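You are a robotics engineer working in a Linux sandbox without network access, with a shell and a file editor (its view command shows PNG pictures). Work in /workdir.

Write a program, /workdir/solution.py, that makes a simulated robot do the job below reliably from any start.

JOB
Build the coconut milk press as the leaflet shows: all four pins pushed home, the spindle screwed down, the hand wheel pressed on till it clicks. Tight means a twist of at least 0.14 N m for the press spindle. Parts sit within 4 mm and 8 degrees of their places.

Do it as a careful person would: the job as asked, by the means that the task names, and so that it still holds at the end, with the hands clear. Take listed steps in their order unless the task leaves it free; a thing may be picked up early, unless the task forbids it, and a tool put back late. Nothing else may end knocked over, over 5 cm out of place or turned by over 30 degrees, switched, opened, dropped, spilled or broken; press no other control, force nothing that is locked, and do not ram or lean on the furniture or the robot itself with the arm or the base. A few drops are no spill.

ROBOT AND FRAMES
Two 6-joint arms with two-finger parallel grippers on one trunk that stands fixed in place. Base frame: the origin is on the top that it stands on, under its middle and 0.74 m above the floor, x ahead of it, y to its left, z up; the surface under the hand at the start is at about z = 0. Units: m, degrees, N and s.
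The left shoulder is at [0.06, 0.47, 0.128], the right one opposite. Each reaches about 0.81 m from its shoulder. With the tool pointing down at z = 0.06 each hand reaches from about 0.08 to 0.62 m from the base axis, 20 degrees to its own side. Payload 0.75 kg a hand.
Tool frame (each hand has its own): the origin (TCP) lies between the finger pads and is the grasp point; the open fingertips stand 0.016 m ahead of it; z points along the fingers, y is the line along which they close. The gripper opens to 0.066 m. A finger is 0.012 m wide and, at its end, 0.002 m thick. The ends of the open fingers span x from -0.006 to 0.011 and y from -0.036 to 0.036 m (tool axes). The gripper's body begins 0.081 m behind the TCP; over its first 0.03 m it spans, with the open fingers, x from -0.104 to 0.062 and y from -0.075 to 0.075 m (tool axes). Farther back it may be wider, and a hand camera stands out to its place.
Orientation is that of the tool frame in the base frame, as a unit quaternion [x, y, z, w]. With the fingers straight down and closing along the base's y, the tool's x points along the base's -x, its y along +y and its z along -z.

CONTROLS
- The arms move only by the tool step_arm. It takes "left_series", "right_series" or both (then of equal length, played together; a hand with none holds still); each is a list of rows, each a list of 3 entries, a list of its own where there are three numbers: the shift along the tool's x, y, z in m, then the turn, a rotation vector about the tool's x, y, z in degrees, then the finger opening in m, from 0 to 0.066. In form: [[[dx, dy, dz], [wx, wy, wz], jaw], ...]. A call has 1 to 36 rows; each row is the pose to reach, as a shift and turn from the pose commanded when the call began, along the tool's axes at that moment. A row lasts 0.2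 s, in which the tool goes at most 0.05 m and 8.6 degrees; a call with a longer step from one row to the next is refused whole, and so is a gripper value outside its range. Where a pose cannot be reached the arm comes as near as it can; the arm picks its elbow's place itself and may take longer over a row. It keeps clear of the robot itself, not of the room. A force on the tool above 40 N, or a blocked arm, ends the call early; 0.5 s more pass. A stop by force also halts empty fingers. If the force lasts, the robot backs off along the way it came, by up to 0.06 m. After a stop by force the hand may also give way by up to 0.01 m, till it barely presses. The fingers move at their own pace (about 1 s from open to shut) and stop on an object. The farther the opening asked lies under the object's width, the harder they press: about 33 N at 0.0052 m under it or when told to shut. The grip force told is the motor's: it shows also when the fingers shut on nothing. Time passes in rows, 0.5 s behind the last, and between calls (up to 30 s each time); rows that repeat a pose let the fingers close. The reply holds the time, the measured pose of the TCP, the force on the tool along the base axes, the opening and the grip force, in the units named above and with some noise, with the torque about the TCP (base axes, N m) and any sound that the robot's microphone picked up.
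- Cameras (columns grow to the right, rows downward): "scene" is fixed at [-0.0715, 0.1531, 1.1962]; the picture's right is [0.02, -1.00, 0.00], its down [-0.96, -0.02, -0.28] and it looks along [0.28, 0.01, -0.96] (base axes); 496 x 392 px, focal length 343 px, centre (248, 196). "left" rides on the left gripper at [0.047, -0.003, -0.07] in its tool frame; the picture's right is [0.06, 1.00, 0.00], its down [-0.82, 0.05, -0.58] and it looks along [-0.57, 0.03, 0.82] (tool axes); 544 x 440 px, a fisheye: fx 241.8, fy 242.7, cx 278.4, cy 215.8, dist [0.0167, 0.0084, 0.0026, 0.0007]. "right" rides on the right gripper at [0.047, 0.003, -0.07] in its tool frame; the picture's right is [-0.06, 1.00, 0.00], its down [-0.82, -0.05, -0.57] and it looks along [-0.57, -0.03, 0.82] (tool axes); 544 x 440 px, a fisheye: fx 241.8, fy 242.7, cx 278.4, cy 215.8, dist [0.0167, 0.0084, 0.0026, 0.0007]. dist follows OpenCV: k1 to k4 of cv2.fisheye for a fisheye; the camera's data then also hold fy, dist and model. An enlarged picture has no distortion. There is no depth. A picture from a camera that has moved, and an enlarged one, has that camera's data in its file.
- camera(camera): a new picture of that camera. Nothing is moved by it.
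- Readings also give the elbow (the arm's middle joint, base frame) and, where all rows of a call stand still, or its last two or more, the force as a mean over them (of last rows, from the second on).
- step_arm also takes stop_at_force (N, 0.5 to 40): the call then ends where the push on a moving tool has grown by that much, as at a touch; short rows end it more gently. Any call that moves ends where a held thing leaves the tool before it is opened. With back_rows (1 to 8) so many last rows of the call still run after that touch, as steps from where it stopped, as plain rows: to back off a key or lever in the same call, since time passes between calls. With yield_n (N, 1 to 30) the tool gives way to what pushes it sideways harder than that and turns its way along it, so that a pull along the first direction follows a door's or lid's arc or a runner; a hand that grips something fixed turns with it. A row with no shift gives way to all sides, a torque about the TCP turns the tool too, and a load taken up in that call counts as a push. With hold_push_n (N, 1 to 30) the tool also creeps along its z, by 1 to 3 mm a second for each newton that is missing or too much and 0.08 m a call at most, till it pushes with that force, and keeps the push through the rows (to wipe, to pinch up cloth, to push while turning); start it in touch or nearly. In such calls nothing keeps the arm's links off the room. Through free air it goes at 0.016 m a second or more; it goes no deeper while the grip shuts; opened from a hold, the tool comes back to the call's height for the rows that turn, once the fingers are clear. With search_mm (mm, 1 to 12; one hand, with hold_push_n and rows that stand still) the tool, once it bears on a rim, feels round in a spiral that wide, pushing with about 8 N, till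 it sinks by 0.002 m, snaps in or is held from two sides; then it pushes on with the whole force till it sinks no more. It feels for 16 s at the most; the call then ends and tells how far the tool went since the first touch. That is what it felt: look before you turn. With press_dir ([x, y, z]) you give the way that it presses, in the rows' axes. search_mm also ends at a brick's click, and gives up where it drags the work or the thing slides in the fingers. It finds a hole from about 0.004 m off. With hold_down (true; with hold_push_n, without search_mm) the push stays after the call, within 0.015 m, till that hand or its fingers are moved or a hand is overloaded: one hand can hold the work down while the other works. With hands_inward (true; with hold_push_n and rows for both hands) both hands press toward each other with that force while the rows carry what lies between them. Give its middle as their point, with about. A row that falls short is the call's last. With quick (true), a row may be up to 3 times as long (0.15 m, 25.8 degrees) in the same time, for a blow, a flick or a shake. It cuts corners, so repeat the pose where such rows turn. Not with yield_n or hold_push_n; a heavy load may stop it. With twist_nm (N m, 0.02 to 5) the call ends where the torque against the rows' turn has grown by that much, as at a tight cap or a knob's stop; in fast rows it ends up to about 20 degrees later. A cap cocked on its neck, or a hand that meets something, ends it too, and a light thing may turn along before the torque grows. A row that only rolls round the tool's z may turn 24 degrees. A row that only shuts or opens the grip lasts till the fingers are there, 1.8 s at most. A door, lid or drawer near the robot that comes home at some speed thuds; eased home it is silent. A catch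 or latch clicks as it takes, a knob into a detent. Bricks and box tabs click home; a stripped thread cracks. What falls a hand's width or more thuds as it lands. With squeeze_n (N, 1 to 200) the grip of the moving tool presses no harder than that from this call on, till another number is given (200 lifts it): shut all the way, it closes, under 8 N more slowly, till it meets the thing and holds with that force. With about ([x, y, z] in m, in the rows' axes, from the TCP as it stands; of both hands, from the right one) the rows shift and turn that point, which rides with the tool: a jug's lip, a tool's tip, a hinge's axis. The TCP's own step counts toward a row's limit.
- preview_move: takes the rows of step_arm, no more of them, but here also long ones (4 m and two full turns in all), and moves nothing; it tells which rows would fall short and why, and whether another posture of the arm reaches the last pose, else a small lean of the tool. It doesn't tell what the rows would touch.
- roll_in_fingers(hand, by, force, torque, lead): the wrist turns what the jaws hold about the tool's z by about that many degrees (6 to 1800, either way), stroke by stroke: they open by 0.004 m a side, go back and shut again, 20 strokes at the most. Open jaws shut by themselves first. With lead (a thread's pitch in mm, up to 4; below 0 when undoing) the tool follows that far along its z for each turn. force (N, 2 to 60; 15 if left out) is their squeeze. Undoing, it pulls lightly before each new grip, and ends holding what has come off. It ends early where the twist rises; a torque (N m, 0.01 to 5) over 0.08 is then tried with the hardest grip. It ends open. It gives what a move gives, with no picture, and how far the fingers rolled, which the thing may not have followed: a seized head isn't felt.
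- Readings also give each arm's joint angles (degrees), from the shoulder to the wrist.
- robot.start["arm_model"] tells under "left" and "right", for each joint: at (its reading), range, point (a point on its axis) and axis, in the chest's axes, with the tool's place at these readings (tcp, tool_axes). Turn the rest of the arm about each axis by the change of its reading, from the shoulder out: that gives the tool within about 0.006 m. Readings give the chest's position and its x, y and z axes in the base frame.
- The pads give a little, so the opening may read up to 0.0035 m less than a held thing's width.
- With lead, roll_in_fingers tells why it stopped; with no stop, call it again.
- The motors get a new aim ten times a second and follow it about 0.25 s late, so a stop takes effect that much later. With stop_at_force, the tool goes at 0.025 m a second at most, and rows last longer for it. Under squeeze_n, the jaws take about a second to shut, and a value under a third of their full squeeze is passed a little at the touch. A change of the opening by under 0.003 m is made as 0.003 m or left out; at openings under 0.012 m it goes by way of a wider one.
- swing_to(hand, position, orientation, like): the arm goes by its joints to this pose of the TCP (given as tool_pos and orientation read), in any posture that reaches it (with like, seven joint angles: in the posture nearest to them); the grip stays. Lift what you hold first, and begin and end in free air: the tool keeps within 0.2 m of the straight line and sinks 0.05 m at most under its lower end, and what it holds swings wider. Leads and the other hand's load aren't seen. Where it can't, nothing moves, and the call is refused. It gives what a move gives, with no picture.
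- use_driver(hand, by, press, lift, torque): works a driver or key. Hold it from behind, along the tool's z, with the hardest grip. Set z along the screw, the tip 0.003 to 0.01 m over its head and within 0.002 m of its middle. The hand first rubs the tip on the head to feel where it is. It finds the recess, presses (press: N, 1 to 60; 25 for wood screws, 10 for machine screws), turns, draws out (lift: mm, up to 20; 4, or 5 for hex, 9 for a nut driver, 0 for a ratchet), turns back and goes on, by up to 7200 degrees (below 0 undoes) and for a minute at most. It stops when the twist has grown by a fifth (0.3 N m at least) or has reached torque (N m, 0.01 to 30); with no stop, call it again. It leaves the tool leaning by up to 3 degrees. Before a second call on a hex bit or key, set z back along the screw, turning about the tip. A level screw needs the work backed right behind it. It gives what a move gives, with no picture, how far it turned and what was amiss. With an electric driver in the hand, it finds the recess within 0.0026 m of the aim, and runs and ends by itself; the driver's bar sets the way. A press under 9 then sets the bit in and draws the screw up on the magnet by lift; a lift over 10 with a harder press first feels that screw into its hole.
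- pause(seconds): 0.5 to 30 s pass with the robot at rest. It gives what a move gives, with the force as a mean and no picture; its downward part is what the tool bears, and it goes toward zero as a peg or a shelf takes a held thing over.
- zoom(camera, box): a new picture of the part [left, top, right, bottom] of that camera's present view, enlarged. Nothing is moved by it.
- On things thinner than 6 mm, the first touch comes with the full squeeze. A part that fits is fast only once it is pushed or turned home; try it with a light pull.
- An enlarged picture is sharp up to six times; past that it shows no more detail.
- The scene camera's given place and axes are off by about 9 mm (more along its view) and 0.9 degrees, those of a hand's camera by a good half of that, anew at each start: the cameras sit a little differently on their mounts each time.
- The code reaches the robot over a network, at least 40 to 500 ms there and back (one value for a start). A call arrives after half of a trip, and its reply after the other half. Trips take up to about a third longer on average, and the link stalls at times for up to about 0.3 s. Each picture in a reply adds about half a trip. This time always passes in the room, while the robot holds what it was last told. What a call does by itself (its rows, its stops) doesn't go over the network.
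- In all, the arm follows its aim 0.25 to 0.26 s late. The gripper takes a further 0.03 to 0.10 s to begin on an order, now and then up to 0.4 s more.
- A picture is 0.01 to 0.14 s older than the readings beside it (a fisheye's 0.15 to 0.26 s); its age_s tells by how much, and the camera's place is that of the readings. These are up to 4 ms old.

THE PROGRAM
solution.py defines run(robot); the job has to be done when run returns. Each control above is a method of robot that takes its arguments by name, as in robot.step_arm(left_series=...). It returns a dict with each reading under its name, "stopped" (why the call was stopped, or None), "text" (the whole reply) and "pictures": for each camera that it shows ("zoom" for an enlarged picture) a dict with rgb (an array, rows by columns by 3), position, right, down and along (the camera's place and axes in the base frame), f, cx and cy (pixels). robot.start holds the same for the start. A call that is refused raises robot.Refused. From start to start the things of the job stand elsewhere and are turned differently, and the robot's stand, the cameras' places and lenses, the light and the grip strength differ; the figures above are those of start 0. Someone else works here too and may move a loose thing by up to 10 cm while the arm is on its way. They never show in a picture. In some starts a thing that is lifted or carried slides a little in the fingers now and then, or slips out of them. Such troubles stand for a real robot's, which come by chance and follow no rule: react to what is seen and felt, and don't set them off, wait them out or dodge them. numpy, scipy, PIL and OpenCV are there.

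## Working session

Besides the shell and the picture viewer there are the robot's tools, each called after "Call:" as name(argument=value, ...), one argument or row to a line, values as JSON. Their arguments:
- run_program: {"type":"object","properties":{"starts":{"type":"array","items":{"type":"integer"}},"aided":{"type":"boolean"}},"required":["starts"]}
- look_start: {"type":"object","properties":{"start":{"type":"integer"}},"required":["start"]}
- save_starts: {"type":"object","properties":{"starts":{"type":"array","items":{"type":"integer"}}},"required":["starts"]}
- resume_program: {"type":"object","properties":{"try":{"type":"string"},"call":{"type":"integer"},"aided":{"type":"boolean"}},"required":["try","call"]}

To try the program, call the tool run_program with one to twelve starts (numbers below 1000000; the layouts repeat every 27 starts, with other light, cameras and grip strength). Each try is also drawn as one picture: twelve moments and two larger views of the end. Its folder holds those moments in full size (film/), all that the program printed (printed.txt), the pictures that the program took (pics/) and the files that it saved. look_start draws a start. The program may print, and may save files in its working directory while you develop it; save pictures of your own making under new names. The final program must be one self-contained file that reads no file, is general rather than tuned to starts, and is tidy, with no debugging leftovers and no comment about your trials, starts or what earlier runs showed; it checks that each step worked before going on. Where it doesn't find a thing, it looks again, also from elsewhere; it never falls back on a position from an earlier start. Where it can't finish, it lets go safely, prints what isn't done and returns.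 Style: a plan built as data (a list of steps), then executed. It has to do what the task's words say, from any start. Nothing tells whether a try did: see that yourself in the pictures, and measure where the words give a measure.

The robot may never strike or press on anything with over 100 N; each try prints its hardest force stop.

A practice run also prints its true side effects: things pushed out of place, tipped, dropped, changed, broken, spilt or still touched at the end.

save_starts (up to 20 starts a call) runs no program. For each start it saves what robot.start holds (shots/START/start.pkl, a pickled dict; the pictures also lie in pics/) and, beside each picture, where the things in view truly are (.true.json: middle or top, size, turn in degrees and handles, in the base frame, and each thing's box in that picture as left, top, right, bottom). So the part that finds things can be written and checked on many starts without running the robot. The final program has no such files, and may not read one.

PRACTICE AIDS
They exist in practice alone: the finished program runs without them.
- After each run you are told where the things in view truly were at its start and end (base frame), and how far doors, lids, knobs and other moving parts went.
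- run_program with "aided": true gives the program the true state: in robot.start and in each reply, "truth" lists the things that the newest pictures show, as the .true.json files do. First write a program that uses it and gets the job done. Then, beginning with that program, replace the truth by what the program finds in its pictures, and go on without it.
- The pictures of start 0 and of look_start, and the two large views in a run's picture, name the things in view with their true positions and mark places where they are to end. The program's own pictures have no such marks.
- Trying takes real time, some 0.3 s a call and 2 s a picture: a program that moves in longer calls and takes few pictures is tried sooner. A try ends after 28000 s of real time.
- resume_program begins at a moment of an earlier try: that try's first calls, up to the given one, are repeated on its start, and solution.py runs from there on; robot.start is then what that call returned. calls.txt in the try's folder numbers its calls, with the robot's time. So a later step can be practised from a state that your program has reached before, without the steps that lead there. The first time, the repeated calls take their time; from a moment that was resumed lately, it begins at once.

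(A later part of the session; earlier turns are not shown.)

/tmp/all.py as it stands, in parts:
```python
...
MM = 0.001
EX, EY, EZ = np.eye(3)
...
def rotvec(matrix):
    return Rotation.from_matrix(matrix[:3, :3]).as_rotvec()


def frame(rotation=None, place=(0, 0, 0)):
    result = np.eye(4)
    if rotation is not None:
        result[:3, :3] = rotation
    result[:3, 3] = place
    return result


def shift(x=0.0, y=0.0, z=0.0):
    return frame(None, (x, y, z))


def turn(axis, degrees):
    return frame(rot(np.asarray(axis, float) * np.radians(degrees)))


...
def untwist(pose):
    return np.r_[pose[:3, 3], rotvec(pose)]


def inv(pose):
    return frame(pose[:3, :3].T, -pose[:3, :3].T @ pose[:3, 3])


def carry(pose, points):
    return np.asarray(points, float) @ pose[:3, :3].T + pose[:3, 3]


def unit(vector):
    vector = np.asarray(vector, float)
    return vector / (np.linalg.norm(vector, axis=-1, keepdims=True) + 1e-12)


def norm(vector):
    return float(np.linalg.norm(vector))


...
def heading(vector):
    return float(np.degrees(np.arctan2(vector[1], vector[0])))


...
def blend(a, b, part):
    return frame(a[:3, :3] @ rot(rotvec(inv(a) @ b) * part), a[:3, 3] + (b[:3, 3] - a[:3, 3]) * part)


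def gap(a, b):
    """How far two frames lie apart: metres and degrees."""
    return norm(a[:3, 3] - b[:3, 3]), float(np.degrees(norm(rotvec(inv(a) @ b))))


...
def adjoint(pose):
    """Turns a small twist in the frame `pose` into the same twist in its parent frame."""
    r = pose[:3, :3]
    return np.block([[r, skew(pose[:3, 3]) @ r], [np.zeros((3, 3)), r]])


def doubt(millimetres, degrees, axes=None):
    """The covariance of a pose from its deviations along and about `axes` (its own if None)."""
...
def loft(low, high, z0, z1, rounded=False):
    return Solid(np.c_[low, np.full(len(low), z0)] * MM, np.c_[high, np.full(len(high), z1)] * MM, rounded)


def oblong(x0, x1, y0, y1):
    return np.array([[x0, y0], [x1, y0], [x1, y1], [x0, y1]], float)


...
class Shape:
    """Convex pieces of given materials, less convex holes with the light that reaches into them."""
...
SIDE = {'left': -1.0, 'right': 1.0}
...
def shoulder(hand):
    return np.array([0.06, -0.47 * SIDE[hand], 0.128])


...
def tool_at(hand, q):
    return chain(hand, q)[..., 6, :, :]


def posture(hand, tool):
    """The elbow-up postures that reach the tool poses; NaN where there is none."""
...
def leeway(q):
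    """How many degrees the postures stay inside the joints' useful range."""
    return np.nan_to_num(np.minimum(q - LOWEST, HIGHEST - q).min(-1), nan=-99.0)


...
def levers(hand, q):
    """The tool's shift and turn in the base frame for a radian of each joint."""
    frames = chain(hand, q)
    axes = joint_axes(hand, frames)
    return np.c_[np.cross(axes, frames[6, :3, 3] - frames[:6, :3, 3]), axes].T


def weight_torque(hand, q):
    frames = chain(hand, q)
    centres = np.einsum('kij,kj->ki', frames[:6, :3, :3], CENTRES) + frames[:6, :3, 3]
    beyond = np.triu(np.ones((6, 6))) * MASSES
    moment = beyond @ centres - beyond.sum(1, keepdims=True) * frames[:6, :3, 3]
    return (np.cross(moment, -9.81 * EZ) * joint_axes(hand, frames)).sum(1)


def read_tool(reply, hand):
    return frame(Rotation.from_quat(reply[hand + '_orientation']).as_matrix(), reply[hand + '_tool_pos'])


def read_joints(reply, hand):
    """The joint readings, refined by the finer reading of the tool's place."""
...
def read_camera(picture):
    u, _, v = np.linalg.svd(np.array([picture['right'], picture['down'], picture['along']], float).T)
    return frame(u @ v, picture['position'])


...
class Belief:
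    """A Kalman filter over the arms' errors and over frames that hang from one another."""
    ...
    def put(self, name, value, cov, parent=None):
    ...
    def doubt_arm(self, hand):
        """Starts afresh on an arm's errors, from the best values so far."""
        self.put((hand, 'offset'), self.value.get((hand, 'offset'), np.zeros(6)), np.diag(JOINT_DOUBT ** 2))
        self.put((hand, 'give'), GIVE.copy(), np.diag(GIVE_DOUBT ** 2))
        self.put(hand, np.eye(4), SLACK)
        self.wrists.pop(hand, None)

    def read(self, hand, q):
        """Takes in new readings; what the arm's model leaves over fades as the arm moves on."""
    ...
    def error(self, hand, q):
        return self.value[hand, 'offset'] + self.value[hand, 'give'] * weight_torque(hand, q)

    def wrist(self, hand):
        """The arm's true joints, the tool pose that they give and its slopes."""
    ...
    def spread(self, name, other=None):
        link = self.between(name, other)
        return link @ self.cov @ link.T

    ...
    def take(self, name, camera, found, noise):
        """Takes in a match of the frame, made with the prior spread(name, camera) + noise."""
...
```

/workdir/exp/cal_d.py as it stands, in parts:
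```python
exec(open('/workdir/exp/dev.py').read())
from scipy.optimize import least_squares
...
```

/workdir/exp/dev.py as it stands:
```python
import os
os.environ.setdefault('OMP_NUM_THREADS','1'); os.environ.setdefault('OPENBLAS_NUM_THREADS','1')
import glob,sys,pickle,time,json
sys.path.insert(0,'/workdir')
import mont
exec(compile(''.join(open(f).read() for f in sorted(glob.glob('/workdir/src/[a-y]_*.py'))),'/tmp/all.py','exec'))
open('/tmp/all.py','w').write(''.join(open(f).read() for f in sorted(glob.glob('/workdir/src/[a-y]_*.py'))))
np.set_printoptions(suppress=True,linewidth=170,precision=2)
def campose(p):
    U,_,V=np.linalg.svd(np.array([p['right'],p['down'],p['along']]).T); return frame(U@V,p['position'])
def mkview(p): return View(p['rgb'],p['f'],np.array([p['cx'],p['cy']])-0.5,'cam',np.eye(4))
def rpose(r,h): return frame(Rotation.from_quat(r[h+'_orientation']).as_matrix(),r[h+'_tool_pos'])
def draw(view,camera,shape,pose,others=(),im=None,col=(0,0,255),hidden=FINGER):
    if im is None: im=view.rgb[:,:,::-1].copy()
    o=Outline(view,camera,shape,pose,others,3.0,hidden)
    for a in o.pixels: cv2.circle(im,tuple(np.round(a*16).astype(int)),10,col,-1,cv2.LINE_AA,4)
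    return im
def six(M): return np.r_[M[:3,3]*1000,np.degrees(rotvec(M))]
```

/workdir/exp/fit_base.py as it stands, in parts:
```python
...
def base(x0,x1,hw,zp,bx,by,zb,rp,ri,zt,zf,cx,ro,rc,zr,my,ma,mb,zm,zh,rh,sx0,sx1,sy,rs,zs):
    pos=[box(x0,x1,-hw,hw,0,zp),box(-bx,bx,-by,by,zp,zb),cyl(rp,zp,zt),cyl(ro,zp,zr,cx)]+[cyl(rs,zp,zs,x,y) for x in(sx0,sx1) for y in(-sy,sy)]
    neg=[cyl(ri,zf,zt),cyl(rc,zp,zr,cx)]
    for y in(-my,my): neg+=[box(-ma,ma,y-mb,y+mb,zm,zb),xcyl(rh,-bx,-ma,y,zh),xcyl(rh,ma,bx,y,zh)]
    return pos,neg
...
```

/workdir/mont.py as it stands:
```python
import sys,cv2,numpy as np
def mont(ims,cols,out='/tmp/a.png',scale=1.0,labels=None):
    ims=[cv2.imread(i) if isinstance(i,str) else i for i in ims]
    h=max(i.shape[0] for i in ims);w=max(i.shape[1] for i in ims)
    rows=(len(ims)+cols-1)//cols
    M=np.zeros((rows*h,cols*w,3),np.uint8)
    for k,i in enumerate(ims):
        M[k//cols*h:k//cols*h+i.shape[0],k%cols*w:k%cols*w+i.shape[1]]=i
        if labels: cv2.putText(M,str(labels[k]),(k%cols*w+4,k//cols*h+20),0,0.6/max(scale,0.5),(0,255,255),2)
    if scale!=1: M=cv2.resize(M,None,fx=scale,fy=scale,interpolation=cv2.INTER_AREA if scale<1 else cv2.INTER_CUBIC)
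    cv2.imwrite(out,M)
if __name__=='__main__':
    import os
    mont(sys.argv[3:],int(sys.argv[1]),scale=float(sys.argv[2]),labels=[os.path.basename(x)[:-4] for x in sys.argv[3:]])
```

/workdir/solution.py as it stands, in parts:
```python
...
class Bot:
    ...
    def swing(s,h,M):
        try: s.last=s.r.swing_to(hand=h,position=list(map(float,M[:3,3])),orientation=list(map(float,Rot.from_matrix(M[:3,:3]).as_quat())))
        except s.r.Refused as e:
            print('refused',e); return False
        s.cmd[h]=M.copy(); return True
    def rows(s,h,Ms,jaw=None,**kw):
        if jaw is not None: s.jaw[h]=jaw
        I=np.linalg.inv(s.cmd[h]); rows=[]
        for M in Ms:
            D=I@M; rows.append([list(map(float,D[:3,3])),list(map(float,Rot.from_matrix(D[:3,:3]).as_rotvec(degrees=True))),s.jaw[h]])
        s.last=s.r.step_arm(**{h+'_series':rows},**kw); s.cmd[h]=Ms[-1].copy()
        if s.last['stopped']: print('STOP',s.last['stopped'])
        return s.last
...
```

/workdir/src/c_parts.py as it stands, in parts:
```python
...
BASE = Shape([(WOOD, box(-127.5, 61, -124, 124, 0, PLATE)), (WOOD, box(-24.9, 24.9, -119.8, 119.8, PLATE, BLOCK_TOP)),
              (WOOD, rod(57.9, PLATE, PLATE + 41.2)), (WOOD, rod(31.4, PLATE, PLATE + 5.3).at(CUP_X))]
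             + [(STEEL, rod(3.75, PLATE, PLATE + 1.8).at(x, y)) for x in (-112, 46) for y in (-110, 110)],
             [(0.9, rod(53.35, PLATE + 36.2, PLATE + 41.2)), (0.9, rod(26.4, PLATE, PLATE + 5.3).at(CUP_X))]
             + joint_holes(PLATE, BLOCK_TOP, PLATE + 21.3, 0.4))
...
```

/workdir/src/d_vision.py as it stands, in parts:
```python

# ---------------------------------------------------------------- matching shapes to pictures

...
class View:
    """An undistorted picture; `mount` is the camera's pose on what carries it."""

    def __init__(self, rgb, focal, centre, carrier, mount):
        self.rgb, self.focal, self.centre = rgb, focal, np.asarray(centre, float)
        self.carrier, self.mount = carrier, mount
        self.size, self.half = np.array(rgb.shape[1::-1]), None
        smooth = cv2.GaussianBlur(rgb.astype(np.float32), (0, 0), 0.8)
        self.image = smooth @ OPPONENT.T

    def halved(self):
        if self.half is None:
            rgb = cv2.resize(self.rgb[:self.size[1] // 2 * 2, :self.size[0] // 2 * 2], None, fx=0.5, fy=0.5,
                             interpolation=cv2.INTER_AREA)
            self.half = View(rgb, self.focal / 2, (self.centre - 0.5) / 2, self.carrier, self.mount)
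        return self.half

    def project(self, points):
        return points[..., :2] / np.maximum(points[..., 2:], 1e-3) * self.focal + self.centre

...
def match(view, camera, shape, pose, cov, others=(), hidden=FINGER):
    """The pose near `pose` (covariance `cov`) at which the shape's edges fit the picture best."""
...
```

```bash
cd /workdir && cat > src/g_motion.py <<'E'


# ---------------------------------------------------------------- moving an arm

OPEN = 0.066
SAG = np.array([0, 0.18, 0.095, 0.53, 0.1, 0])
DRAG, DRAG_LOAD = np.array([0.11, 0.4, 0.4, 0.11, 0.2, 0.17]), np.array([0, 0.085, 0, 0, 0, 0])
SOFTNESS = np.array([0.5, 0.2, 0.2, 1.0, 0.5, 1.0])


class Trouble(Exception):
    """A step didn't go as planned."""


class Link:
    """Calls the robot and hands each reply's readings to the belief."""

    def __init__(self, robot, belief):
        self.robot, self.belief = robot, belief
        self.note(robot.start)

    def note(self, reply):
        self.reply = reply
        for hand in SIDE:
            self.belief.read(hand, read_joints(reply, hand))
        return reply

    def call(self, name, **arguments):
        return self.note(getattr(self.robot, name)(**arguments))


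class Arm:
    """Moves an arm's true joints and tool, making up for its sag and friction."""

    def __init__(self, link, hand):
        self.link, self.belief, self.hand = link, link.belief, hand
        self.jaw, self.load = OPEN, np.zeros(6)
        self.learnt, self.way = np.zeros((2, 6)), np.zeros(6)
        self.guess_aim()

    @property
    def q(self):
        return self.belief.wrist(self.hand)[0]

    @property
    def pose(self):
        return self.belief.pose(self.hand)

    @property
    def width(self):
        return self.link.reply[self.hand + '_width']

    def guess_aim(self):
        self.aim, self.sure = tool_at(self.hand, self.order(self.q, np.zeros(6))), False

    def order(self, q, way, wrench=0.0):
        """The joint aim that holds the true joints at q, coming this way and pushing with this wrench."""
        weight = weight_torque(self.hand, q)
        lag = way * (DRAG + DRAG_LOAD * np.abs(weight)) + ((1 - way) * self.learnt[0] + (1 + way) * self.learnt[1]) / 2
        push = SOFTNESS * (levers(self.hand, q).T @ (self.load + wrench))
        return q - self.belief.error(self.hand, q) - SAG * weight + lag + push

    def solve(self, pose):
        return posture(self.hand, pose @ inv(self.belief.value[self.hand]))

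    def send(self, orders, **options):
        """Plays joint aims as rows, with more rows where a step is too long."""
        poses = [self.aim]
        for pose in tool_at(self.hand, np.array(orders)):
            start, (metres, degrees) = poses[-1], gap(poses[-1], pose)
            count = int(max(metres / 0.048, degrees / 8.3)) + 1
            poses += [blend(start, pose, (k + 1) / count) for k in range(count)]
        for first in range(1, len(poses), 36):
            steps = [untwist(inv(self.aim) @ pose) for pose in poses[first:first + 36]]
            rows = [[step[:3].tolist(), np.degrees(step[3:]).tolist(), float(self.jaw)] for step in steps]
            reply = self.link.call('step_arm', **{self.hand + '_series': rows}, **options)
            if reply['stopped']:
                self.guess_aim()
                raise Trouble('the %s arm was stopped: %s' % (self.hand, reply['stopped']))
            self.aim = poses[first + len(rows) - 1]

    def swing(self, q):
        """Goes to a posture by the joints, after which the aim is known exactly."""
        aim = tool_at(self.hand, self.order(q, np.zeros(6)))
        self.link.call('swing_to', hand=self.hand, position=aim[:3, 3].tolist(),
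                       orientation=Rotation.from_matrix(aim[:3, :3]).as_quat().tolist(), like=np.insert(q, 2, 0).tolist())
        self.aim, self.sure = aim, True

    def follow(self, path, wrench=0.0):
        """Runs through postures, a row each, and eases the joints at the end so that they don't creep on."""
        path = np.vstack([self.q, path])
        orders = []
        for before, q in zip(path, path[1:]):
            self.way = np.tanh((q - before) / 0.03)
            orders.append(self.order(q, self.way, wrench))
        self.send(orders + orders[-1:] * 2 + [self.order(path[-1], 0.3 * self.way, wrench)])

    def line(self, pose, pace=0.015, wrench=0.0):
        """A straight move that slows down toward its end; `pace` is the metres of a row."""
        start, (metres, degrees) = self.pose, gap(self.pose, pose)
        count = int(max(metres / pace, degrees / 5)) + 1
        parts = np.sin(np.arange(1, count + 1) / count * np.pi / 2)
        path = self.solve(np.array([blend(start, pose, part) for part in parts]))
        if leeway(path).min() < -5:
            raise Trouble('the %s arm cannot reach that far' % self.hand)
        self.follow(path, wrench)

    def nudge(self, pose, point, wrench=0.0):
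        """One correcting move, by as few joints as will bring the point (tool frame) to its place."""
        now, q = self.pose, self.q
        slope = np.radians(adjoint(frame(None, -now[:3, :3] @ point)) @ levers(self.hand, q))
        weights = np.r_[1, 1, 0.6, 0.05, 0.05, 0.05] / MM
        miss = np.r_[carry(pose, point) - carry(now, point), rotvec(pose[:3, :3] @ now[:3, :3].T)] * weights
        slope = slope * weights[:, None]
        steps = SUBSETS * np.linalg.solve(SUBSETS[:, :, None] * (slope.T @ slope) * SUBSETS[:, None] + 0.05 * np.eye(6),
                                          (SUBSETS * (slope.T @ miss))[..., None])[..., 0]
        noise = SUBSETS @ ((slope ** 2).sum(0) * 0.05 ** 2)
        step = steps[(((steps @ slope.T - miss) ** 2).sum(1) + noise).argmin()]
        way = np.sign(step)
        self.send([self.order(q + step, way, wrench)] * 3 + [self.order(q + step, 0.3 * way, wrench)])
        return way, q + step - self.q

    def learn(self, way, short):
        for side, moved in enumerate((way < -0.5, way > 0.5)):
            self.learnt[side] += moved * np.clip(0.6 * short, -0.4, 0.4)

    def settle(self, pose, point=np.zeros(3), tolerance=0.5 * MM, tries=10):
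        """Corrects the tool in free air till a point that rides with it lies at its place."""
        for k in range(tries):
            miss = (carry(pose, point) - carry(self.pose, point)) * (1, 1, 0.5)
            if norm(miss) < tolerance * (1 + 0.1 * k) and gap(pose, self.pose)[1] < 1.0 + 0.1 * k:
                return k
            self.learn(*self.nudge(pose, point))
        return tries

    def grip(self, jaw, **options):
        self.jaw = jaw
        self.link.call('step_arm', **{self.hand + '_series': [[[0, 0, 0], [0, 0, 0], float(jaw)]] * 2}, **options)


SUBSETS = (np.arange(64)[:, None] >> np.arange(6) & 1).astype(float)


# ---------------------------------------------------------------- looking

def fisheye(lens, xy):
    radius = np.linalg.norm(xy, axis=-1, keepdims=True) + 1e-9
    theta = np.arctan(radius)
    bent = theta * (1 + sum(k * theta ** (2 * i + 2) for i, k in enumerate(lens['dist'])))
    return xy * bent / radius * (lens['f'], lens['fy']) + (lens['cx'], lens['cy'])


class Eyes:
    """Takes enlarged pictures of chosen places."""

    def __init__(self, link):
        self.link, self.belief = link, link.belief
        self.lenses = link.robot.start['pictures']
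        self.given = {hand: inv(read_tool(link.reply, hand)) @ read_camera(self.lenses[hand]) for hand in SIDE}
        self.given['scene'] = read_camera(self.lenses['scene'])
        for camera in self.given:
            self.doubt_camera(camera)

    def doubt_camera(self, camera):
        name = camera, 'camera'
        cov = doubt(np.array([4, 4, 8]), 0.6) if camera in SIDE else doubt(np.array([9, 9, 18]), 1.0)
        self.belief.put(name, self.belief.value.get(name, self.given[camera]), cov, camera if camera in SIDE else None)

    def pose(self, camera):
        return self.belief.pose((camera, 'camera'))

    def zoom(self, camera, box):
        height, width = self.lenses[camera]['rgb'].shape[:2]
        box = np.clip(np.round(box), 0, (width, height) * 2).astype(int)
        if min(box[2:] - box[:2]) < 12:
            return None
        picture = self.link.robot.zoom(camera=camera, box=box.tolist())['pictures']['zoom']
        if camera in SIDE:
            self.belief.read(camera, posture(camera, read_camera(picture) @ inv(self.given[camera])))
        view = View(picture['rgb'], picture['f'], (picture['cx'] - 0.5, picture['cy'] - 0.5), camera)
        view.readings = dict(self.belief.readings)
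        view.widths = {hand: self.link.reply[hand + '_width'] for hand in SIDE}
        return view

    def look(self, camera, points, margin):
        """A picture that holds the points (base frame) with a margin in metres, as far as the camera sees them."""
        local = carry(inv(self.pose(camera)), points)
        depth = np.maximum(local[:, 2:], 0.02)
        xy, lens = local[:, :2] / depth, self.lenses[camera]
        low, high = np.clip([(xy - margin / depth).min(0), (xy + margin / depth).max(0)], -1.3, 1.3)
        if camera not in SIDE:
            half = max((high - low) / (2.53, 2)) * np.array([1.265, 1])
            corners = ((low + high) / 2 + [-half, half]) * lens['f'] + (lens['cx'], lens['cy'])
            return self.zoom(camera, corners.ravel())
        half = max(max(high - low) / 2, 0.17)
        corners = fisheye(lens, (low + high) / 2 + half * np.array([(-1, -1), (1, -1), (1, 1), (-1, 1)]))
        return self.zoom(camera, [corners[[0, 3], 0].max(), corners[:2, 1].max(), corners[1:3, 0].min(), corners[2:, 1].min()])
E
python3 - <<'E'
s=open('src/d_vision.py').read()
s=s.replace('''    """An undistorted picture; `mount` is the camera's pose on what carries it."""

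    def __init__(self, rgb, focal, centre, carrier, mount):
        self.rgb, self.focal, self.centre = rgb, focal, np.asarray(centre, float)
        self.carrier, self.mount = carrier, mount
''','''    """An undistorted picture, with the arms' readings at its time."""

    def __init__(self, rgb, focal, centre, camera):
        self.rgb, self.focal, self.centre, self.camera = rgb, focal, np.asarray(centre, float), camera
        self.readings, self.widths = {}, {}
''').replace("self.carrier, self.mount)","self.camera)")
open('src/d_vision.py','w').write(s)
s=open('exp/dev.py').read().replace("'cam',np.eye(4))","'cam')")
open('exp/dev.py','w').write(s)
E
cat >> src/c_parts.py <<'E'


def finger(side):
    """A finger as the hand's camera sees it, with the middle of the closed jaws as its origin."""
    cuts = [(-62, (-29.6, 24.3, 7.9, 52)), (-20, (-14.8, 16, 3.75, 18.25)), (17.6, (-1.5, 8.5, 0, 1.55))]
    rims = [(z, oblong(x0, x1, *sorted((side * y0, side * y1)))) for z, (x0, x1, y0, y1) in cuts]
    return [(stuff, loft(low, high, z0, z1)) for stuff, (z0, low), (z1, high) in zip((ROBOT, FINGER), rims, rims[1:])]


FINGERS = {side: finger(side) for side in (-1, 1)}


def jaws(width):
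    return Shape([(stuff, piece.moved(shift(y=side * width / 2))) for side in FINGERS for stuff, piece in FINGERS[side]])
E
cat > exp/x1.py <<'E'

import pickle
DOWN = np.diag([-1.0, 1, -1, 1])
def aimed(yaw, tilt=0, roll=0): return turn(EZ, yaw) @ turn(EY, -tilt) @ DOWN @ turn(EZ, roll)
def six(M): return np.r_[M[:3,3]*1000,np.degrees(rotvec(M))].round(2)
np.set_printoptions(suppress=True,linewidth=170,precision=2)
OUT=[]
def log(*a): OUT.append(' '.join(map(str,a))); open('log.txt','w').write('\n'.join(OUT)+'\n')
def observe(B, view, name, shape, others=(), hidden=FINGER):
    cam=(view.camera,'camera'); noise=doubt(0.12,0.04)
    m=match(view,B.pose(cam),shape,B.pose(name),B.spread(name,cam)+noise,others,hidden)
    ok=m.quality>0.5 and m.surprise<6
    log(view.camera,name,'q %.2f w %d s %.1f'%(m.quality,m.weight,m.surprise),six(inv(B.pose(name))@m.pose),ok)
    if ok: B.take(name,cam,m,noise)
    return ok
def setup(robot):
    B=Belief()
    for h in SIDE: B.doubt_arm(h)
    L=Link(robot,B); A={h:Arm(L,h) for h in SIDE}; E=Eyes(L)
    H=[t for t in robot.start['truth'] if t['name']=='steel spindle']
    B.put('base',shift(0.39,0.083+(H[0]['centre'][1]+0.545 if H else 0),0),doubt(np.array([15,15,0.3]),np.array([0.03,0.03,2])))
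    park={h:posture(h,shift(0.3,-0.52*SIDE[h],0.3)@aimed(0)) for h in SIDE}
    for h in SIDE: A[h].swing(park[h])
    views=[]
    v=E.look('scene',carry(B.pose('base'),BASE.corners),0.05); observe(B,v,'base',BASE); views.append((v,'base'))
    rng=np.random.default_rng(1)
    for h in SIDE:
        v=E.look(h,carry(B.pose(h),[(0,y,z) for y in(-.045,.045) for z in (0.02,-0.015)]),0.01); observe(B,v,h,jaws(v.widths[h]),(),ROBOT); views.append((v,h))
        P=B.pose('base')[:3,3]+(-0.03,0,0.03); az=heading(P-shoulder(h)); Q=[]
        while len(Q)<60:
            R=aimed(az+rng.uniform(-50,50),rng.uniform(-10,60),rng.uniform(-130,130)*(rng.random()<.6)); C=R@E.given[h]
            d=unit(C[:3,2]-rng.uniform(0.25,0.5)*C[:3,1]); p=P-rng.uniform(0.25,0.4)*d-C[:3,3]
            q=posture(h,shift(*p)@R)
            if p[2]<0.24 or p[0]>0.38 or p[0]<0.12 or leeway(q)<5 or abs(q[3])>80 or d[2]>-0.45: continue
            Q.append(q)
        Q=np.array(Q); used=[Q[np.argmin(np.abs(Q[:,3])+np.abs(Q[:,5]))]]
        for k in range(5):
            A[h].swing(used[-1]); L.call('pause',seconds=0.5)
            v=E.look(h,carry(B.pose('base'),BASE.corners),0.05 if k<2 else 0.015); observe(B,v,'base',BASE,[(jaws(v.widths[h]),B.pose(h))]); views.append((v,'base'))
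            used.append(Q[np.linalg.norm((Q[:,None]-np.array(used))*[2,2,2,1,1,.5],axis=2).min(1).argmax()])
        A[h].swing(park[h])
    for h in SIDE: B.doubt_arm(h)
    for c in E.given: E.doubt_camera(c)
    B.put('base',B.value['base'],doubt(np.array([15,15,0.3]),np.array([0.03,0.03,2])))
    for v,name in views:
        for h in SIDE: B.read(h,v.readings[h])
        if name in SIDE: observe(B,v,name,jaws(v.widths[name]),(),ROBOT)
        else: observe(B,v,name,BASE,[(jaws(v.widths[h]),B.pose(h)) for h in SIDE])
    L.note(L.reply)
    log('base',six(B.pose('base')))
    for h in SIDE: log(h,B.value[h,'offset'],B.value[h,'give'],six(inv(E.given[h])@B.value[h,'camera']),np.sqrt(np.diag(B.spread('base',h)))*1000)
    return B,L,A,E,park
E
cat > exp/x2.py <<'E'
def run(robot):
    B,L,A,E,park=setup(robot)
    a=A['left']; base=B.pose('base'); rng=np.random.default_rng(0); rec=[]
    a.swing(a.solve(base@shift(-0.09,0,0.2)@aimed(-50)))
    for k in range(12):
        P=base@shift(rng.uniform(-.09,0),rng.uniform(-.03,.06),rng.uniform(0.1,0.2))@aimed(-50,rng.uniform(0,15),rng.uniform(-30,30))
        a.line(P@shift(z=-0.03),0.03); a.line(P); e0=six(inv(P)@a.pose); a.learn(a.way,a.solve(P)-a.q); n=a.settle(P); e1=six(inv(P)@a.pose)
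        P=shift(z=-0.008)@P; a.line(P,0.004); log(e0[:3],n,e1,six(inv(P)@a.pose)[:3])
    log(a.learnt)
    # hand pictures
    pics=[]
    for M,N in [(shift(0.25,-0.15,0.27)@aimed(0,0,r),shift(0.25,0.17,0.36)@aimed(-90,50)) for r in(0,90,-90,160)]:
        A['right'].swing(A['right'].solve(M)); a.swing(a.solve(N)); L.call('pause',seconds=0.5)
        for c in('left','scene'):
            v=E.look(c,carry(B.pose('right'),[(0,0,0.02),(0,0,-0.26)]),0.1); pics.append((v.rgb,v.focal,v.centre,inv(E.pose(c))@B.pose('right')))
    pickle.dump(pics,open('pics.pkl','wb'))
E
cat src/[a-y]_*.py exp/x1.py exp/x2.py > solution.py
```

```text
(no output)
```

Call:
run_program(
  starts=[0],
  aided=true,
)

```text
start 0: the program ran to its end; ended at 164 s after 109 calls; force stops 0; side effects: none; picture: runs/009_start0/film.png
truly, at the start (base frame, m): steel cup middle [0.164, 0.137, 0.017], turned 15.0 degrees; spouted drip pan middle [0.347, -0.009, 0.011], turned -46.0 degrees; drain disc middle [0.403, -0.174, 0.015], turned 22.0 degrees; perforated sleeve middle [0.179, -0.164, 0.029], turned -28.0 degrees; wooden plunger middle [0.586, 0.549, 0.035], turned 103.0 degrees; pine upright middle [0.566, 0.434, 0.086], turned -36.0 degrees; pine upright middle [0.348, 0.638, 0.086], turned 127.0 degrees; cross beam middle [0.415, 0.362, 0.016], turned -4.0 degrees; cross pin middle [0.211, 0.566, 0.014], turned -69.0 degrees; cross pin middle [0.224, 0.532, 0.014], turned -69.0 degrees; cross pin middle [0.237, 0.499, 0.014], turned -69.0 degrees; cross pin middle [0.25, 0.465, 0.014], turned -69.0 degrees; press spindle middle [0.162, 0.287, 0.013], turned 162.0 degrees; hand wheel middle [0.396, 0.568, 0.015], turned -165.0 degrees; steel spindle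 middle [0.385, -0.445, 0.085], turned -90.0 degrees; toothed fin middle [0.253, -0.464, 0.032], turned 180.0 degrees
truly, at the end (base frame, m): steel cup middle [0.164, 0.137, 0.017], turned 15.0 degrees; spouted drip pan middle [0.347, -0.009, 0.011], turned -46.0 degrees; drain disc middle [0.403, -0.174, 0.015], turned 22.0 degrees; perforated sleeve middle [0.179, -0.164, 0.029], turned -28.0 degrees; wooden plunger middle [0.586, 0.549, 0.035], turned 103.0 degrees; pine upright middle [0.566, 0.434, 0.086], turned -36.0 degrees; pine upright middle [0.348, 0.638, 0.086], turned 127.0 degrees; cross beam middle [0.415, 0.362, 0.016], turned -4.0 degrees; cross pin middle [0.211, 0.566, 0.014], turned -69.0 degrees; cross pin middle [0.224, 0.532, 0.014], turned -69.0 degrees; cross pin middle [0.237, 0.499, 0.014], turned -69.0 degrees; cross pin middle [0.25, 0.465, 0.014], turned -69.0 degrees; press spindle middle [0.162, 0.287, 0.013], turned 162.0 degrees; hand wheel middle [0.396, 0.568, 0.015], turned -165.0 degrees; toothed fin middle [0.253, -0.312, 0.032], turned -180.0 degrees; fibre washer middle [0.36, -0.295, 0.019], turned 0.0 degrees
```

```bash
cd /workdir && cat runs/009_start0/log.txt
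```

```text
scene base q 0.78 w 961 s 1.3 [-18.17  -1.83 -13.54   0.05   1.22   0.41] True
left left q 0.90 w 149 s 1.6 [ 7.28 -3.44 -6.25  0.06  0.25  0.12] True
left base q 0.80 w 952 s 1.1 [-4.    7.36  2.03 -0.22  0.83  0.34] True
left base q 0.68 w 1128 s 2.9 [ 0.16 -2.64  1.84 -0.78  0.37 -0.07] True
left base q 0.71 w 1359 s 1.4 [ 0.36 -0.23  0.26 -0.05 -0.07  0.22] True
left base q 0.76 w 1285 s 4.0 [-3.49  0.09 -3.25 -0.04  0.68  0.03] True
left base q 0.74 w 1207 s 2.3 [-2.23  0.68 -1.54  0.18  0.25 -0.05] True
right right q 0.89 w 154 s 1.1 [-0.15 -3.22 -1.69 -0.01  0.28  0.27] True
right base q 0.74 w 1137 s 2.5 [14.92  0.36  6.   -0.06 -2.75 -1.9 ] True
right base q 0.79 w 1046 s 3.0 [-0.95  0.04  0.58 -0.05  0.22  0.44] True
right base q 0.75 w 1183 s 4.5 [ 1.22  1.35  1.05 -0.06 -0.03  0.11] True
right base q 0.73 w 1313 s 3.9 [ 1.37 -0.5   1.58 -0.04 -0.16 -0.14] True
right base q 0.77 w 1192 s 3.7 [ 1.01 -1.06 -0.15 -0.26  0.1  -0.17] True
scene base q 0.78 w 962 s 0.1 [ 0.13  0.27 -0.06  0.06  0.01  0.02] True
left left q 0.90 w 149 s 0.7 [-0.11 -0.04 -0.22  0.26  0.32  0.09] True
left base q 0.80 w 953 s 0.4 [ 3.15 -0.05  1.71 -0.29 -0.5   0.01] True
left base q 0.68 w 1127 s 2.6 [ 1.   -0.88  0.17 -0.11  0.17  0.17] True
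left base q 0.71 w 1359 s 1.5 [ 0.46 -0.34  0.32 -0.03 -0.18  0.24] True
left base q 0.76 w 1283 s 3.5 [-3.09 -0.05 -2.95 -0.06  0.59  0.03] True
left base q 0.74 w 1208 s 2.1 [-1.97  0.6  -1.29  0.16  0.19 -0.04] True
right right q 0.89 w 154 s 0.3 [-0.08 -0.21 -0.02 -0.11  0.13 -0.09] True
right base q 0.74 w 1136 s 0.5 [ 1.36  2.72  4.85  0.54 -0.41 -0.37] True
right base q 0.79 w 1044 s 2.7 [-0.81 -0.57  0.49 -0.11  0.25  0.33] True
right base q 0.75 w 1179 s 4.2 [ 0.78  0.74  0.62 -0.16  0.08  0.11] True
right base q 0.73 w 1312 s 3.4 [ 0.98 -0.6   1.11 -0.1  -0.12 -0.11] True
right base q 0.77 w 1188 s 3.7 [ 0.9  -1.12 -0.31 -0.24  0.15 -0.15] True
base [396.47 182.94   0.57  -0.09   0.03  -0.54]
left [ 0.6  -0.05  0.51 -0.87 -1.47 -0.9 ] [ 0.    0.   -0.04  0.04  0.09 -0.  ] [ 3.28  2.83  9.31  0.08 -0.22 -0.14] [0.94 0.66 0.61 1.45 1.56 2.  ]
right [-1.53 -0.77  0.42  3.68  1.18 -2.66] [ 0.    0.04 -0.05  0.06  0.06 -0.  ] [ 2.52 -1.38  1.17 -0.14  0.32 -0.24] [2.02 0.81 1.37 1.81 2.67 2.04]
[-0.46  1.12 -0.63] 1 [ 0.3  -0.19 -0.39  0.19 -0.02  0.19] [ 1.69 -0.21 -0.33]
[-0.44  0.32  0.01] 1 [ 0.25 -0.44  0.    0.02  0.35  0.05] [ 0.62 -0.44 -0.57]
[ 0.8  -0.14 -0.51] 1 [ 0.27  0.05 -0.21 -0.13 -0.13  0.18] [-0.02  0.07  0.31]
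[ 0.23 -0.03  0.86] 0 [ 0.23 -0.03  0.86  0.16  0.3   0.07] [ 0.39  0.14 -0.5 ]
[-0.37 -0.57 -0.71] 1 [-0.19 -0.1  -0.65 -0.07  0.04  0.25] [ 0.88 -0.68  0.29]
[ 0.66 -0.68 -0.01] 1 [-0.22  0.18 -0.06 -0.37 -0.24 -0.19] [-0.39  0.59  0.95]
[ 0.54 -0.43  0.22] 1 [-0.1  -0.28  0.14  0.05  0.01  0.1 ] [-0.64 -0.33  0.7 ]
[-0.06  0.46 -0.33] 0 [-0.06  0.46 -0.33  0.05  0.19 -0.28] [-0.92 -0.21 -1.17]
[ 0.67  0.27 -0.04] 4 [ 0.02 -0.02  0.25  0.3   0.23 -0.22] [-0.11 -0.23 -1.19]
[-0.26  0.62 -1.84] 3 [-0.06  0.15 -0.23 -0.2   0.27  0.15] [-0.61  0.76 -2.03]
[-0.84 -0.02 -1.14] 1 [-0.12  0.05 -0.05 -0.03 -0.03 -0.  ] [ 0.26 -0.01 -0.95]
[0.41 1.09 0.09] 1 [-0.3  -0.04  0.14  0.41 -0.31  0.13] [-0.94 -0.63 -0.27]
[[ 0.11 -0.28  0.   -0.04  0.01  0.16]
 [ 0.05  0.13 -0.06 -0.   -0.24  0.04]]
```

```bash
cd /workdir && cat > /tmp/t.py <<'E'
exec(open('/workdir/exp/dev.py').read())
P=pickle.load(open('runs/009_start0/pics.pkl','rb')); ims=[]
for rgb,f,c,M in P:
    v=View(rgb,f,c,''); im=(255*(rgb[:,:,::-1]/255.)**0.55).astype(np.uint8).copy()
    def ln(a,b,col):
        u=v.project(carry(M,np.array([a,b])*MM)).round().astype(int); cv2.line(im,tuple(u[0]),tuple(u[1]),col,1)
    ln((0,0,0),(0,0,-200),(255,0,0))
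    for z in(-81,-111):
        R=[(-104,-75,z),(62,-75,z),(62,75,z),(-104,75,z)]
        for i in range(4): ln(R[i],R[(i+1)%4],(0,0,255) if i==1 else (0,255,255))
    ims.append(im)
mont.mont([ims[i] for i in(0,2,4,6,1,3,5,7)],4,scale=0.85)
E
python3 /tmp/t.py
```

```text
(no output)
```

View /tmp/a.png

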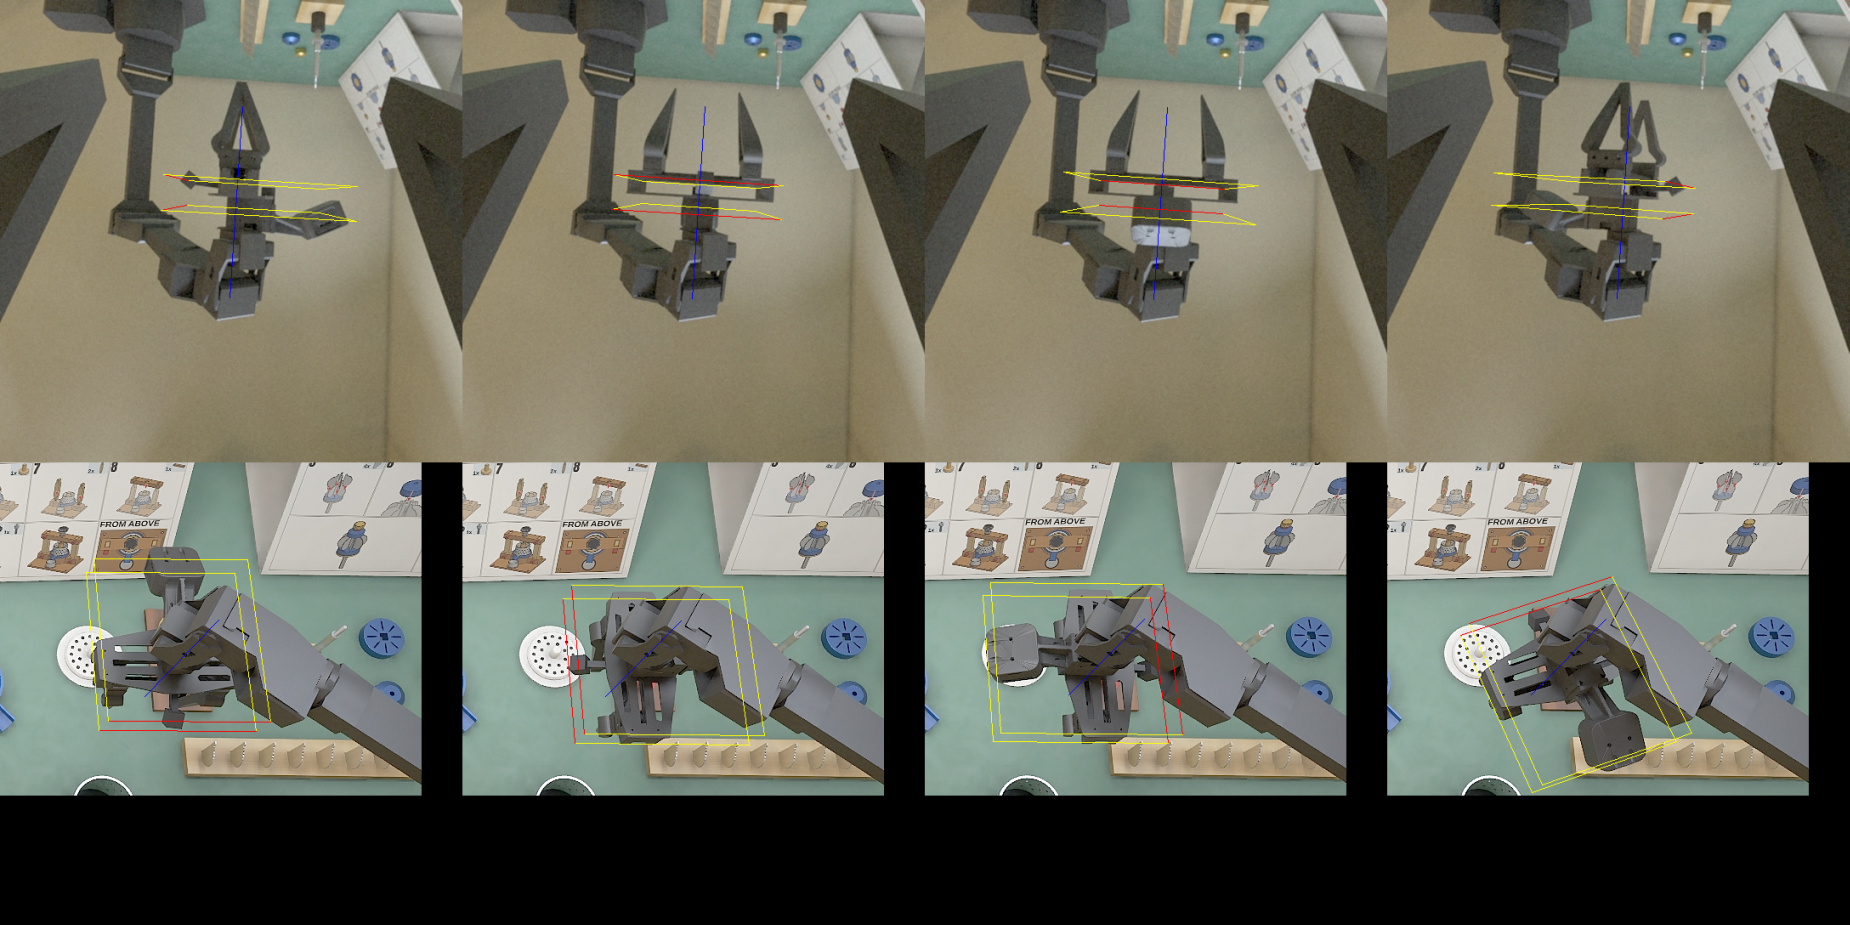

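```bash
cd /workdir && cat > /tmp/t.py <<'E'
exec(open('/workdir/exp/dev.py').read())
P=pickle.load(open('runs/009_start0/pics.pkl','rb')); ims=[]
for k,ax in((0,0),(2,1)):
    rgb,f,c,M=P[k]; v=View(rgb,f,c,'')
    a,z=np.meshgrid(np.arange(-130,90,.3),np.arange(-250,30,.3)); X=np.zeros(a.shape+(3,)); X[...,ax]=a; X[...,2]=z
    u=v.project(carry(M,X*MM)).astype(np.float32)
    im=cv2.remap((255*(rgb[:,:,::-1]/255.)**0.5).astype(np.uint8),u,None,cv2.INTER_CUBIC)
    for t in range(-120,90,20): x=int((t+130)/.3); cv2.line(im,(x,0),(x,2000),(0,255,255),1); cv2.putText(im,str(t),(x,12),0,.45,(0,0,255),1)
    for t in range(-240,30,20): y=int((t+250)/.3); cv2.line(im,(0,y),(2000,y),(0,255,255),1); cv2.putText(im,str(t),(0,y),0,.45,(0,0,255),1)
    ims.append(im); print(inv(M)[:3,3])
mont.mont(ims,2)
E
python3 /tmp/t.py
```

```text
[-0.    0.4  -0.09]
[ 0.39  0.   -0.09]
```

View /tmp/a.png

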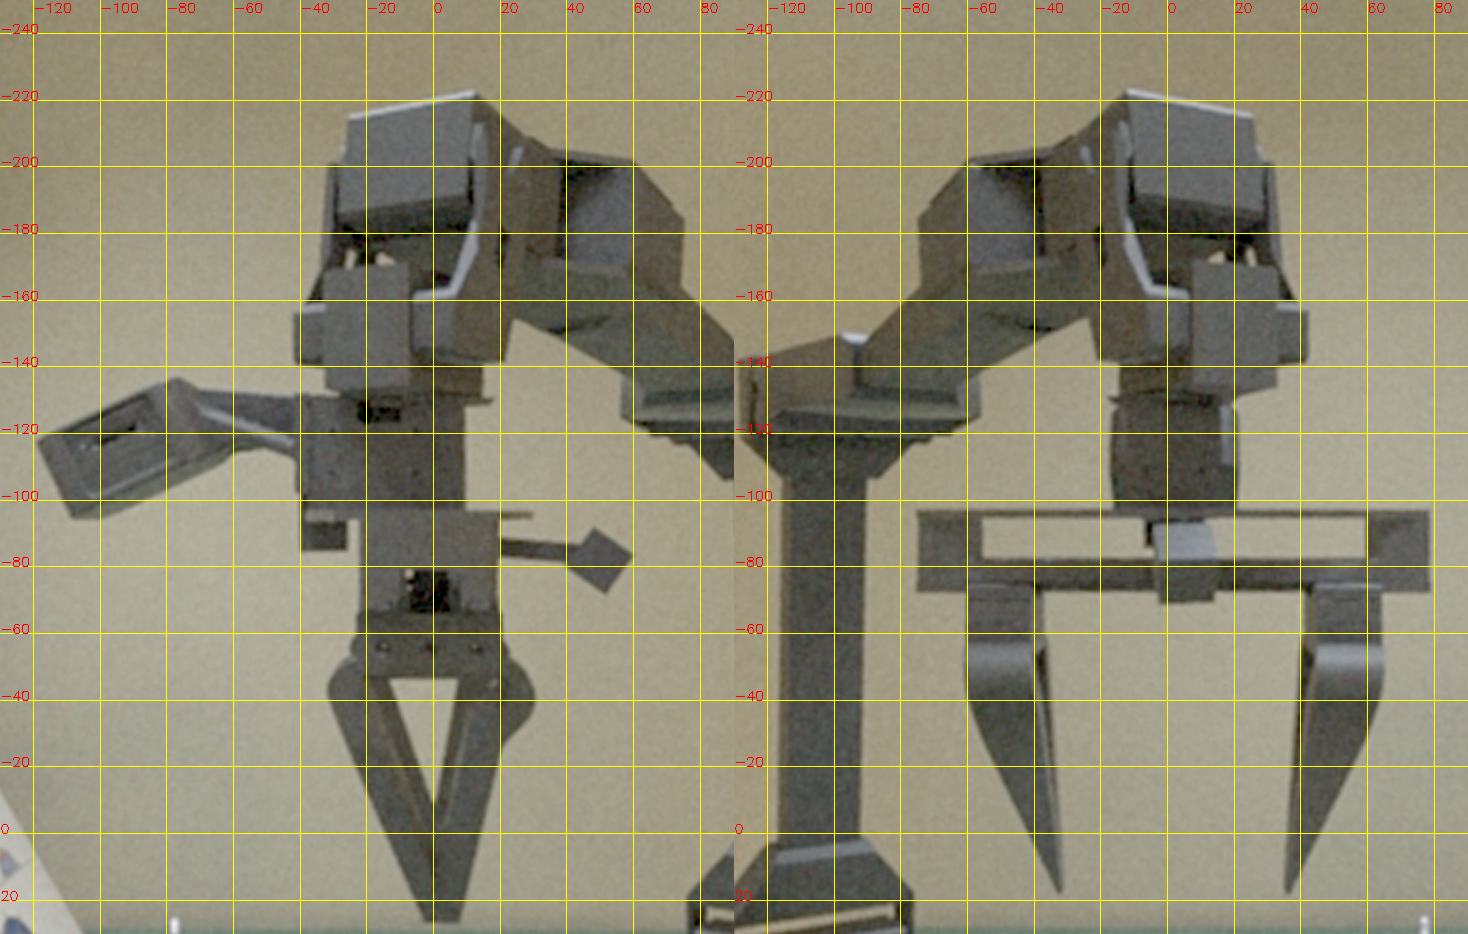

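```bash
cd /workdir
cat > exp/x3.py <<'E'
def run(robot):
    B,L,A,E,park=setup(robot)
    a=A['left']; base=B.pose('base'); rec=[]
    def note(tag,F):
        L.call('pause',seconds=0.5); r=L.reply
        rec.append(dict(tag=tag,F=F,q=a.q,aim=posture('left',a.aim),mid=a.order(a.q,np.zeros(6)),f=np.array(r['left_mean force']),t=np.array(r['left_wrist_torque']),p=six(inv(base)@a.pose)))
        log(tag,F,rec[-1]['f'],rec[-1]['t'],rec[-1]['aim']-rec[-1]['mid'],rec[-1]['p'][:3]); pickle.dump(rec,open('rec.pkl','wb'))
    R=aimed(0)
    a.swing(a.solve(base@shift(0,0.09,0.15)@R)); a.grip(0.0); L.call('pause',seconds=1); log('width',a.width,L.reply['left_grasp_force'])
    try:
        P=base@shift(0,0,(PLATE+36.2+17.6+4)*MM)@R; a.line(shift(z=0.03)@P); a.line(P); a.settle(P)
        for dz in (2,4,6,8): a.line(shift(z=-dz*MM)@P); note('down',dz)
        q=a.q
        for F in (5,10,20,30):
            a.send([a.order(q,a.way,np.r_[0,0,-F,0,0,0])]*3); note('z',F)
        a.line(shift(z=0.03)@P)
        P=base@shift(0.0035,0.09,(PLATE+36+17.6-6)*MM)@R; a.line(shift(z=0.03)@P); a.line(P); a.settle(P)
        for d,g in ((EX,11),(EY,7),(-EX,11),(-EY,7)):
            a.line(shift(*d*g*MM)@P); q=a.q; note('touch',d)
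            for F in (3,6,12,18,24):
                a.send([a.order(q,a.way,np.r_[d*F,0,0,0])]*3); note('push',F)
            a.line(P); a.settle(P)
    except Trouble as e: log(e)
    a.line(shift(z=0.06)@P)
E
cat src/[a-y]_*.py exp/x1.py exp/x3.py > solution.py
```

```text
(no output)
```

Call:
run_program(
  starts=[5],
  aided=true,
)

```text
start 5: the program crashed; ended at 52 s after 34 calls; force stops 0; side effects: none; picture: runs/010_start5/film.png
truly, at the start (base frame, m): steel cup middle [0.135, 0.037, 0.017], turned 2.0 degrees; spouted drip pan middle [0.359, -0.133, 0.011], turned -73.0 degrees; drain disc middle [0.387, -0.281, 0.015], turned -103.0 degrees; perforated sleeve middle [0.21, -0.163, 0.029], turned -14.0 degrees; wooden plunger middle [0.451, 0.561, 0.035], turned -14.0 degrees; pine upright middle [0.518, 0.153, 0.086], turned 120.0 degrees; pine upright middle [0.468, 0.474, 0.086], turned 115.0 degrees; cross beam middle [0.151, 0.236, 0.016], turned -91.0 degrees; cross pin middle [0.257, 0.451, 0.014], turned -98.0 degrees; cross pin middle [0.252, 0.415, 0.014], turned -98.0 degrees; cross pin middle [0.248, 0.379, 0.014], turned -98.0 degrees; cross pin middle [0.243, 0.344, 0.014], turned -98.0 degrees; press spindle middle [0.608, 0.255, 0.013], turned -84.0 degrees; hand wheel middle [0.559, 0.449, 0.015], turned -151.0 degrees; steel spindle middle [0.385, -0.545, 0.085], turned -90.0 degrees; brass back plate middle [0.435, -0.395, 0.02], turned 0.0 degrees
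truly, at the end (base frame, m): steel cup middle [0.135, 0.037, 0.017], turned 2.0 degrees; spouted drip pan middle [0.359, -0.133, 0.011], turned -73.0 degrees; drain disc middle [0.387, -0.281, 0.015], turned -103.0 degrees; perforated sleeve middle [0.21, -0.163, 0.029], turned -14.0 degrees; wooden plunger middle [0.451, 0.561, 0.035], turned -14.0 degrees; pine upright middle [0.518, 0.153, 0.086], turned 120.0 degrees; pine upright middle [0.468, 0.474, 0.086], turned 115.0 degrees; cross beam middle [0.151, 0.236, 0.016], turned -91.0 degrees; cross pin middle [0.257, 0.451, 0.014], turned -98.0 degrees; cross pin middle [0.252, 0.415, 0.014], turned -98.0 degrees; cross pin middle [0.248, 0.379, 0.014], turned -98.0 degrees; cross pin middle [0.243, 0.344, 0.014], turned -98.0 degrees; press spindle middle [0.608, 0.255, 0.013], turned -84.0 degrees; hand wheel middle [0.559, 0.449, 0.015], turned -151.0 degrees; coconut candy carton middle [0.215, 0.595, 0.016], turned -2.0 degrees; pin rest middle [0.249, 0.397, 0.01], turned -98.0 degrees
Traceback (most recent call last):
  File "solution.py", line 993, in run
    B,L,A,E,park=setup(robot)
                 ~~~~~^^^^^^^
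  File "solution.py", line 977, in setup
    A[h].swing(used[-1]); L.call('pause',seconds=0.5)
    ~~~~~~~~~~^^^^^^^^^^
  File "solution.py", line 827, in swing
    self.link.call('swing_to', hand=self.hand, position=aim[:3, 3].tolist(),
    ~~~~~~~~~~~~~~^^^^^^^^^^^^^^^^^^^^^^^^^^^^^^^^^^^^^^^^^^^^^^^^^^^^^^^^^^
  File "solution.py", line 771, in call
    return self.note(getattr(self.robot, name)(**arguments))
                     ~~~~~~~~~~~~~~~~~~~~~~~~~^^^^^^^^^^^^^
Refused: it found no way there; nothing moved
```

```bash
cd /workdir && tail -n +27 runs/010_start5/log.txt
```

```text
(no output)
```

```bash
cd /workdir && python3 - <<'E'
s=open('exp/x1.py').read()
s=s.replace("A[h].swing(used[-1]); L.call('pause',seconds=0.5)","go(A[h],used[-1])").replace("        A[h].swing(park[h])\n    for h in SIDE: B.doubt","        go(A[h],park[h])\n    for h in SIDE: B.doubt")
s=s.replace("def setup(robot):","""def go(a,q):
    n=int(abs(q-a.q).max()/6)+2; path=a.q+(q-a.q)*np.sin(np.arange(1,n+1)/n*np.pi/2)[:,None]
    try: a.follow(path)
    except Trouble as e: log('GO',e,a.link.reply['text'][:300],q,a.q); a.swing(a.q)
def setup(robot):""")
open('exp/x1.py','w').write(s)
s=open('exp/x3.py').read()
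s=s.replace("    R=aimed(0)\n","""    pics=[]
    for M in (shift(0.3,0.2,0.4)@aimed(-110,60),shift(0.12,0.25,0.35)@aimed(-90,70)):
        go(a,a.solve(M)); v=E.zoom('left',[60,0,500,300]); pics.append((v.rgb,v.focal,v.centre,E.pose('left')))
    pickle.dump(pics,open('pics.pkl','wb')); go(a,park['left'])
    R=aimed(0)
""").replace("a.swing(a.solve(base@shift(0,0.09,0.15)@R));","go(a,a.solve(base@shift(-0.1,0.05,0.27)@R)); a.line(base@shift(0,0.09,0.15)@R);")
open('exp/x3.py','w').write(s)
E
cat src/[a-y]_*.py exp/x1.py exp/x3.py > solution.py
```

```text
(no output)
```

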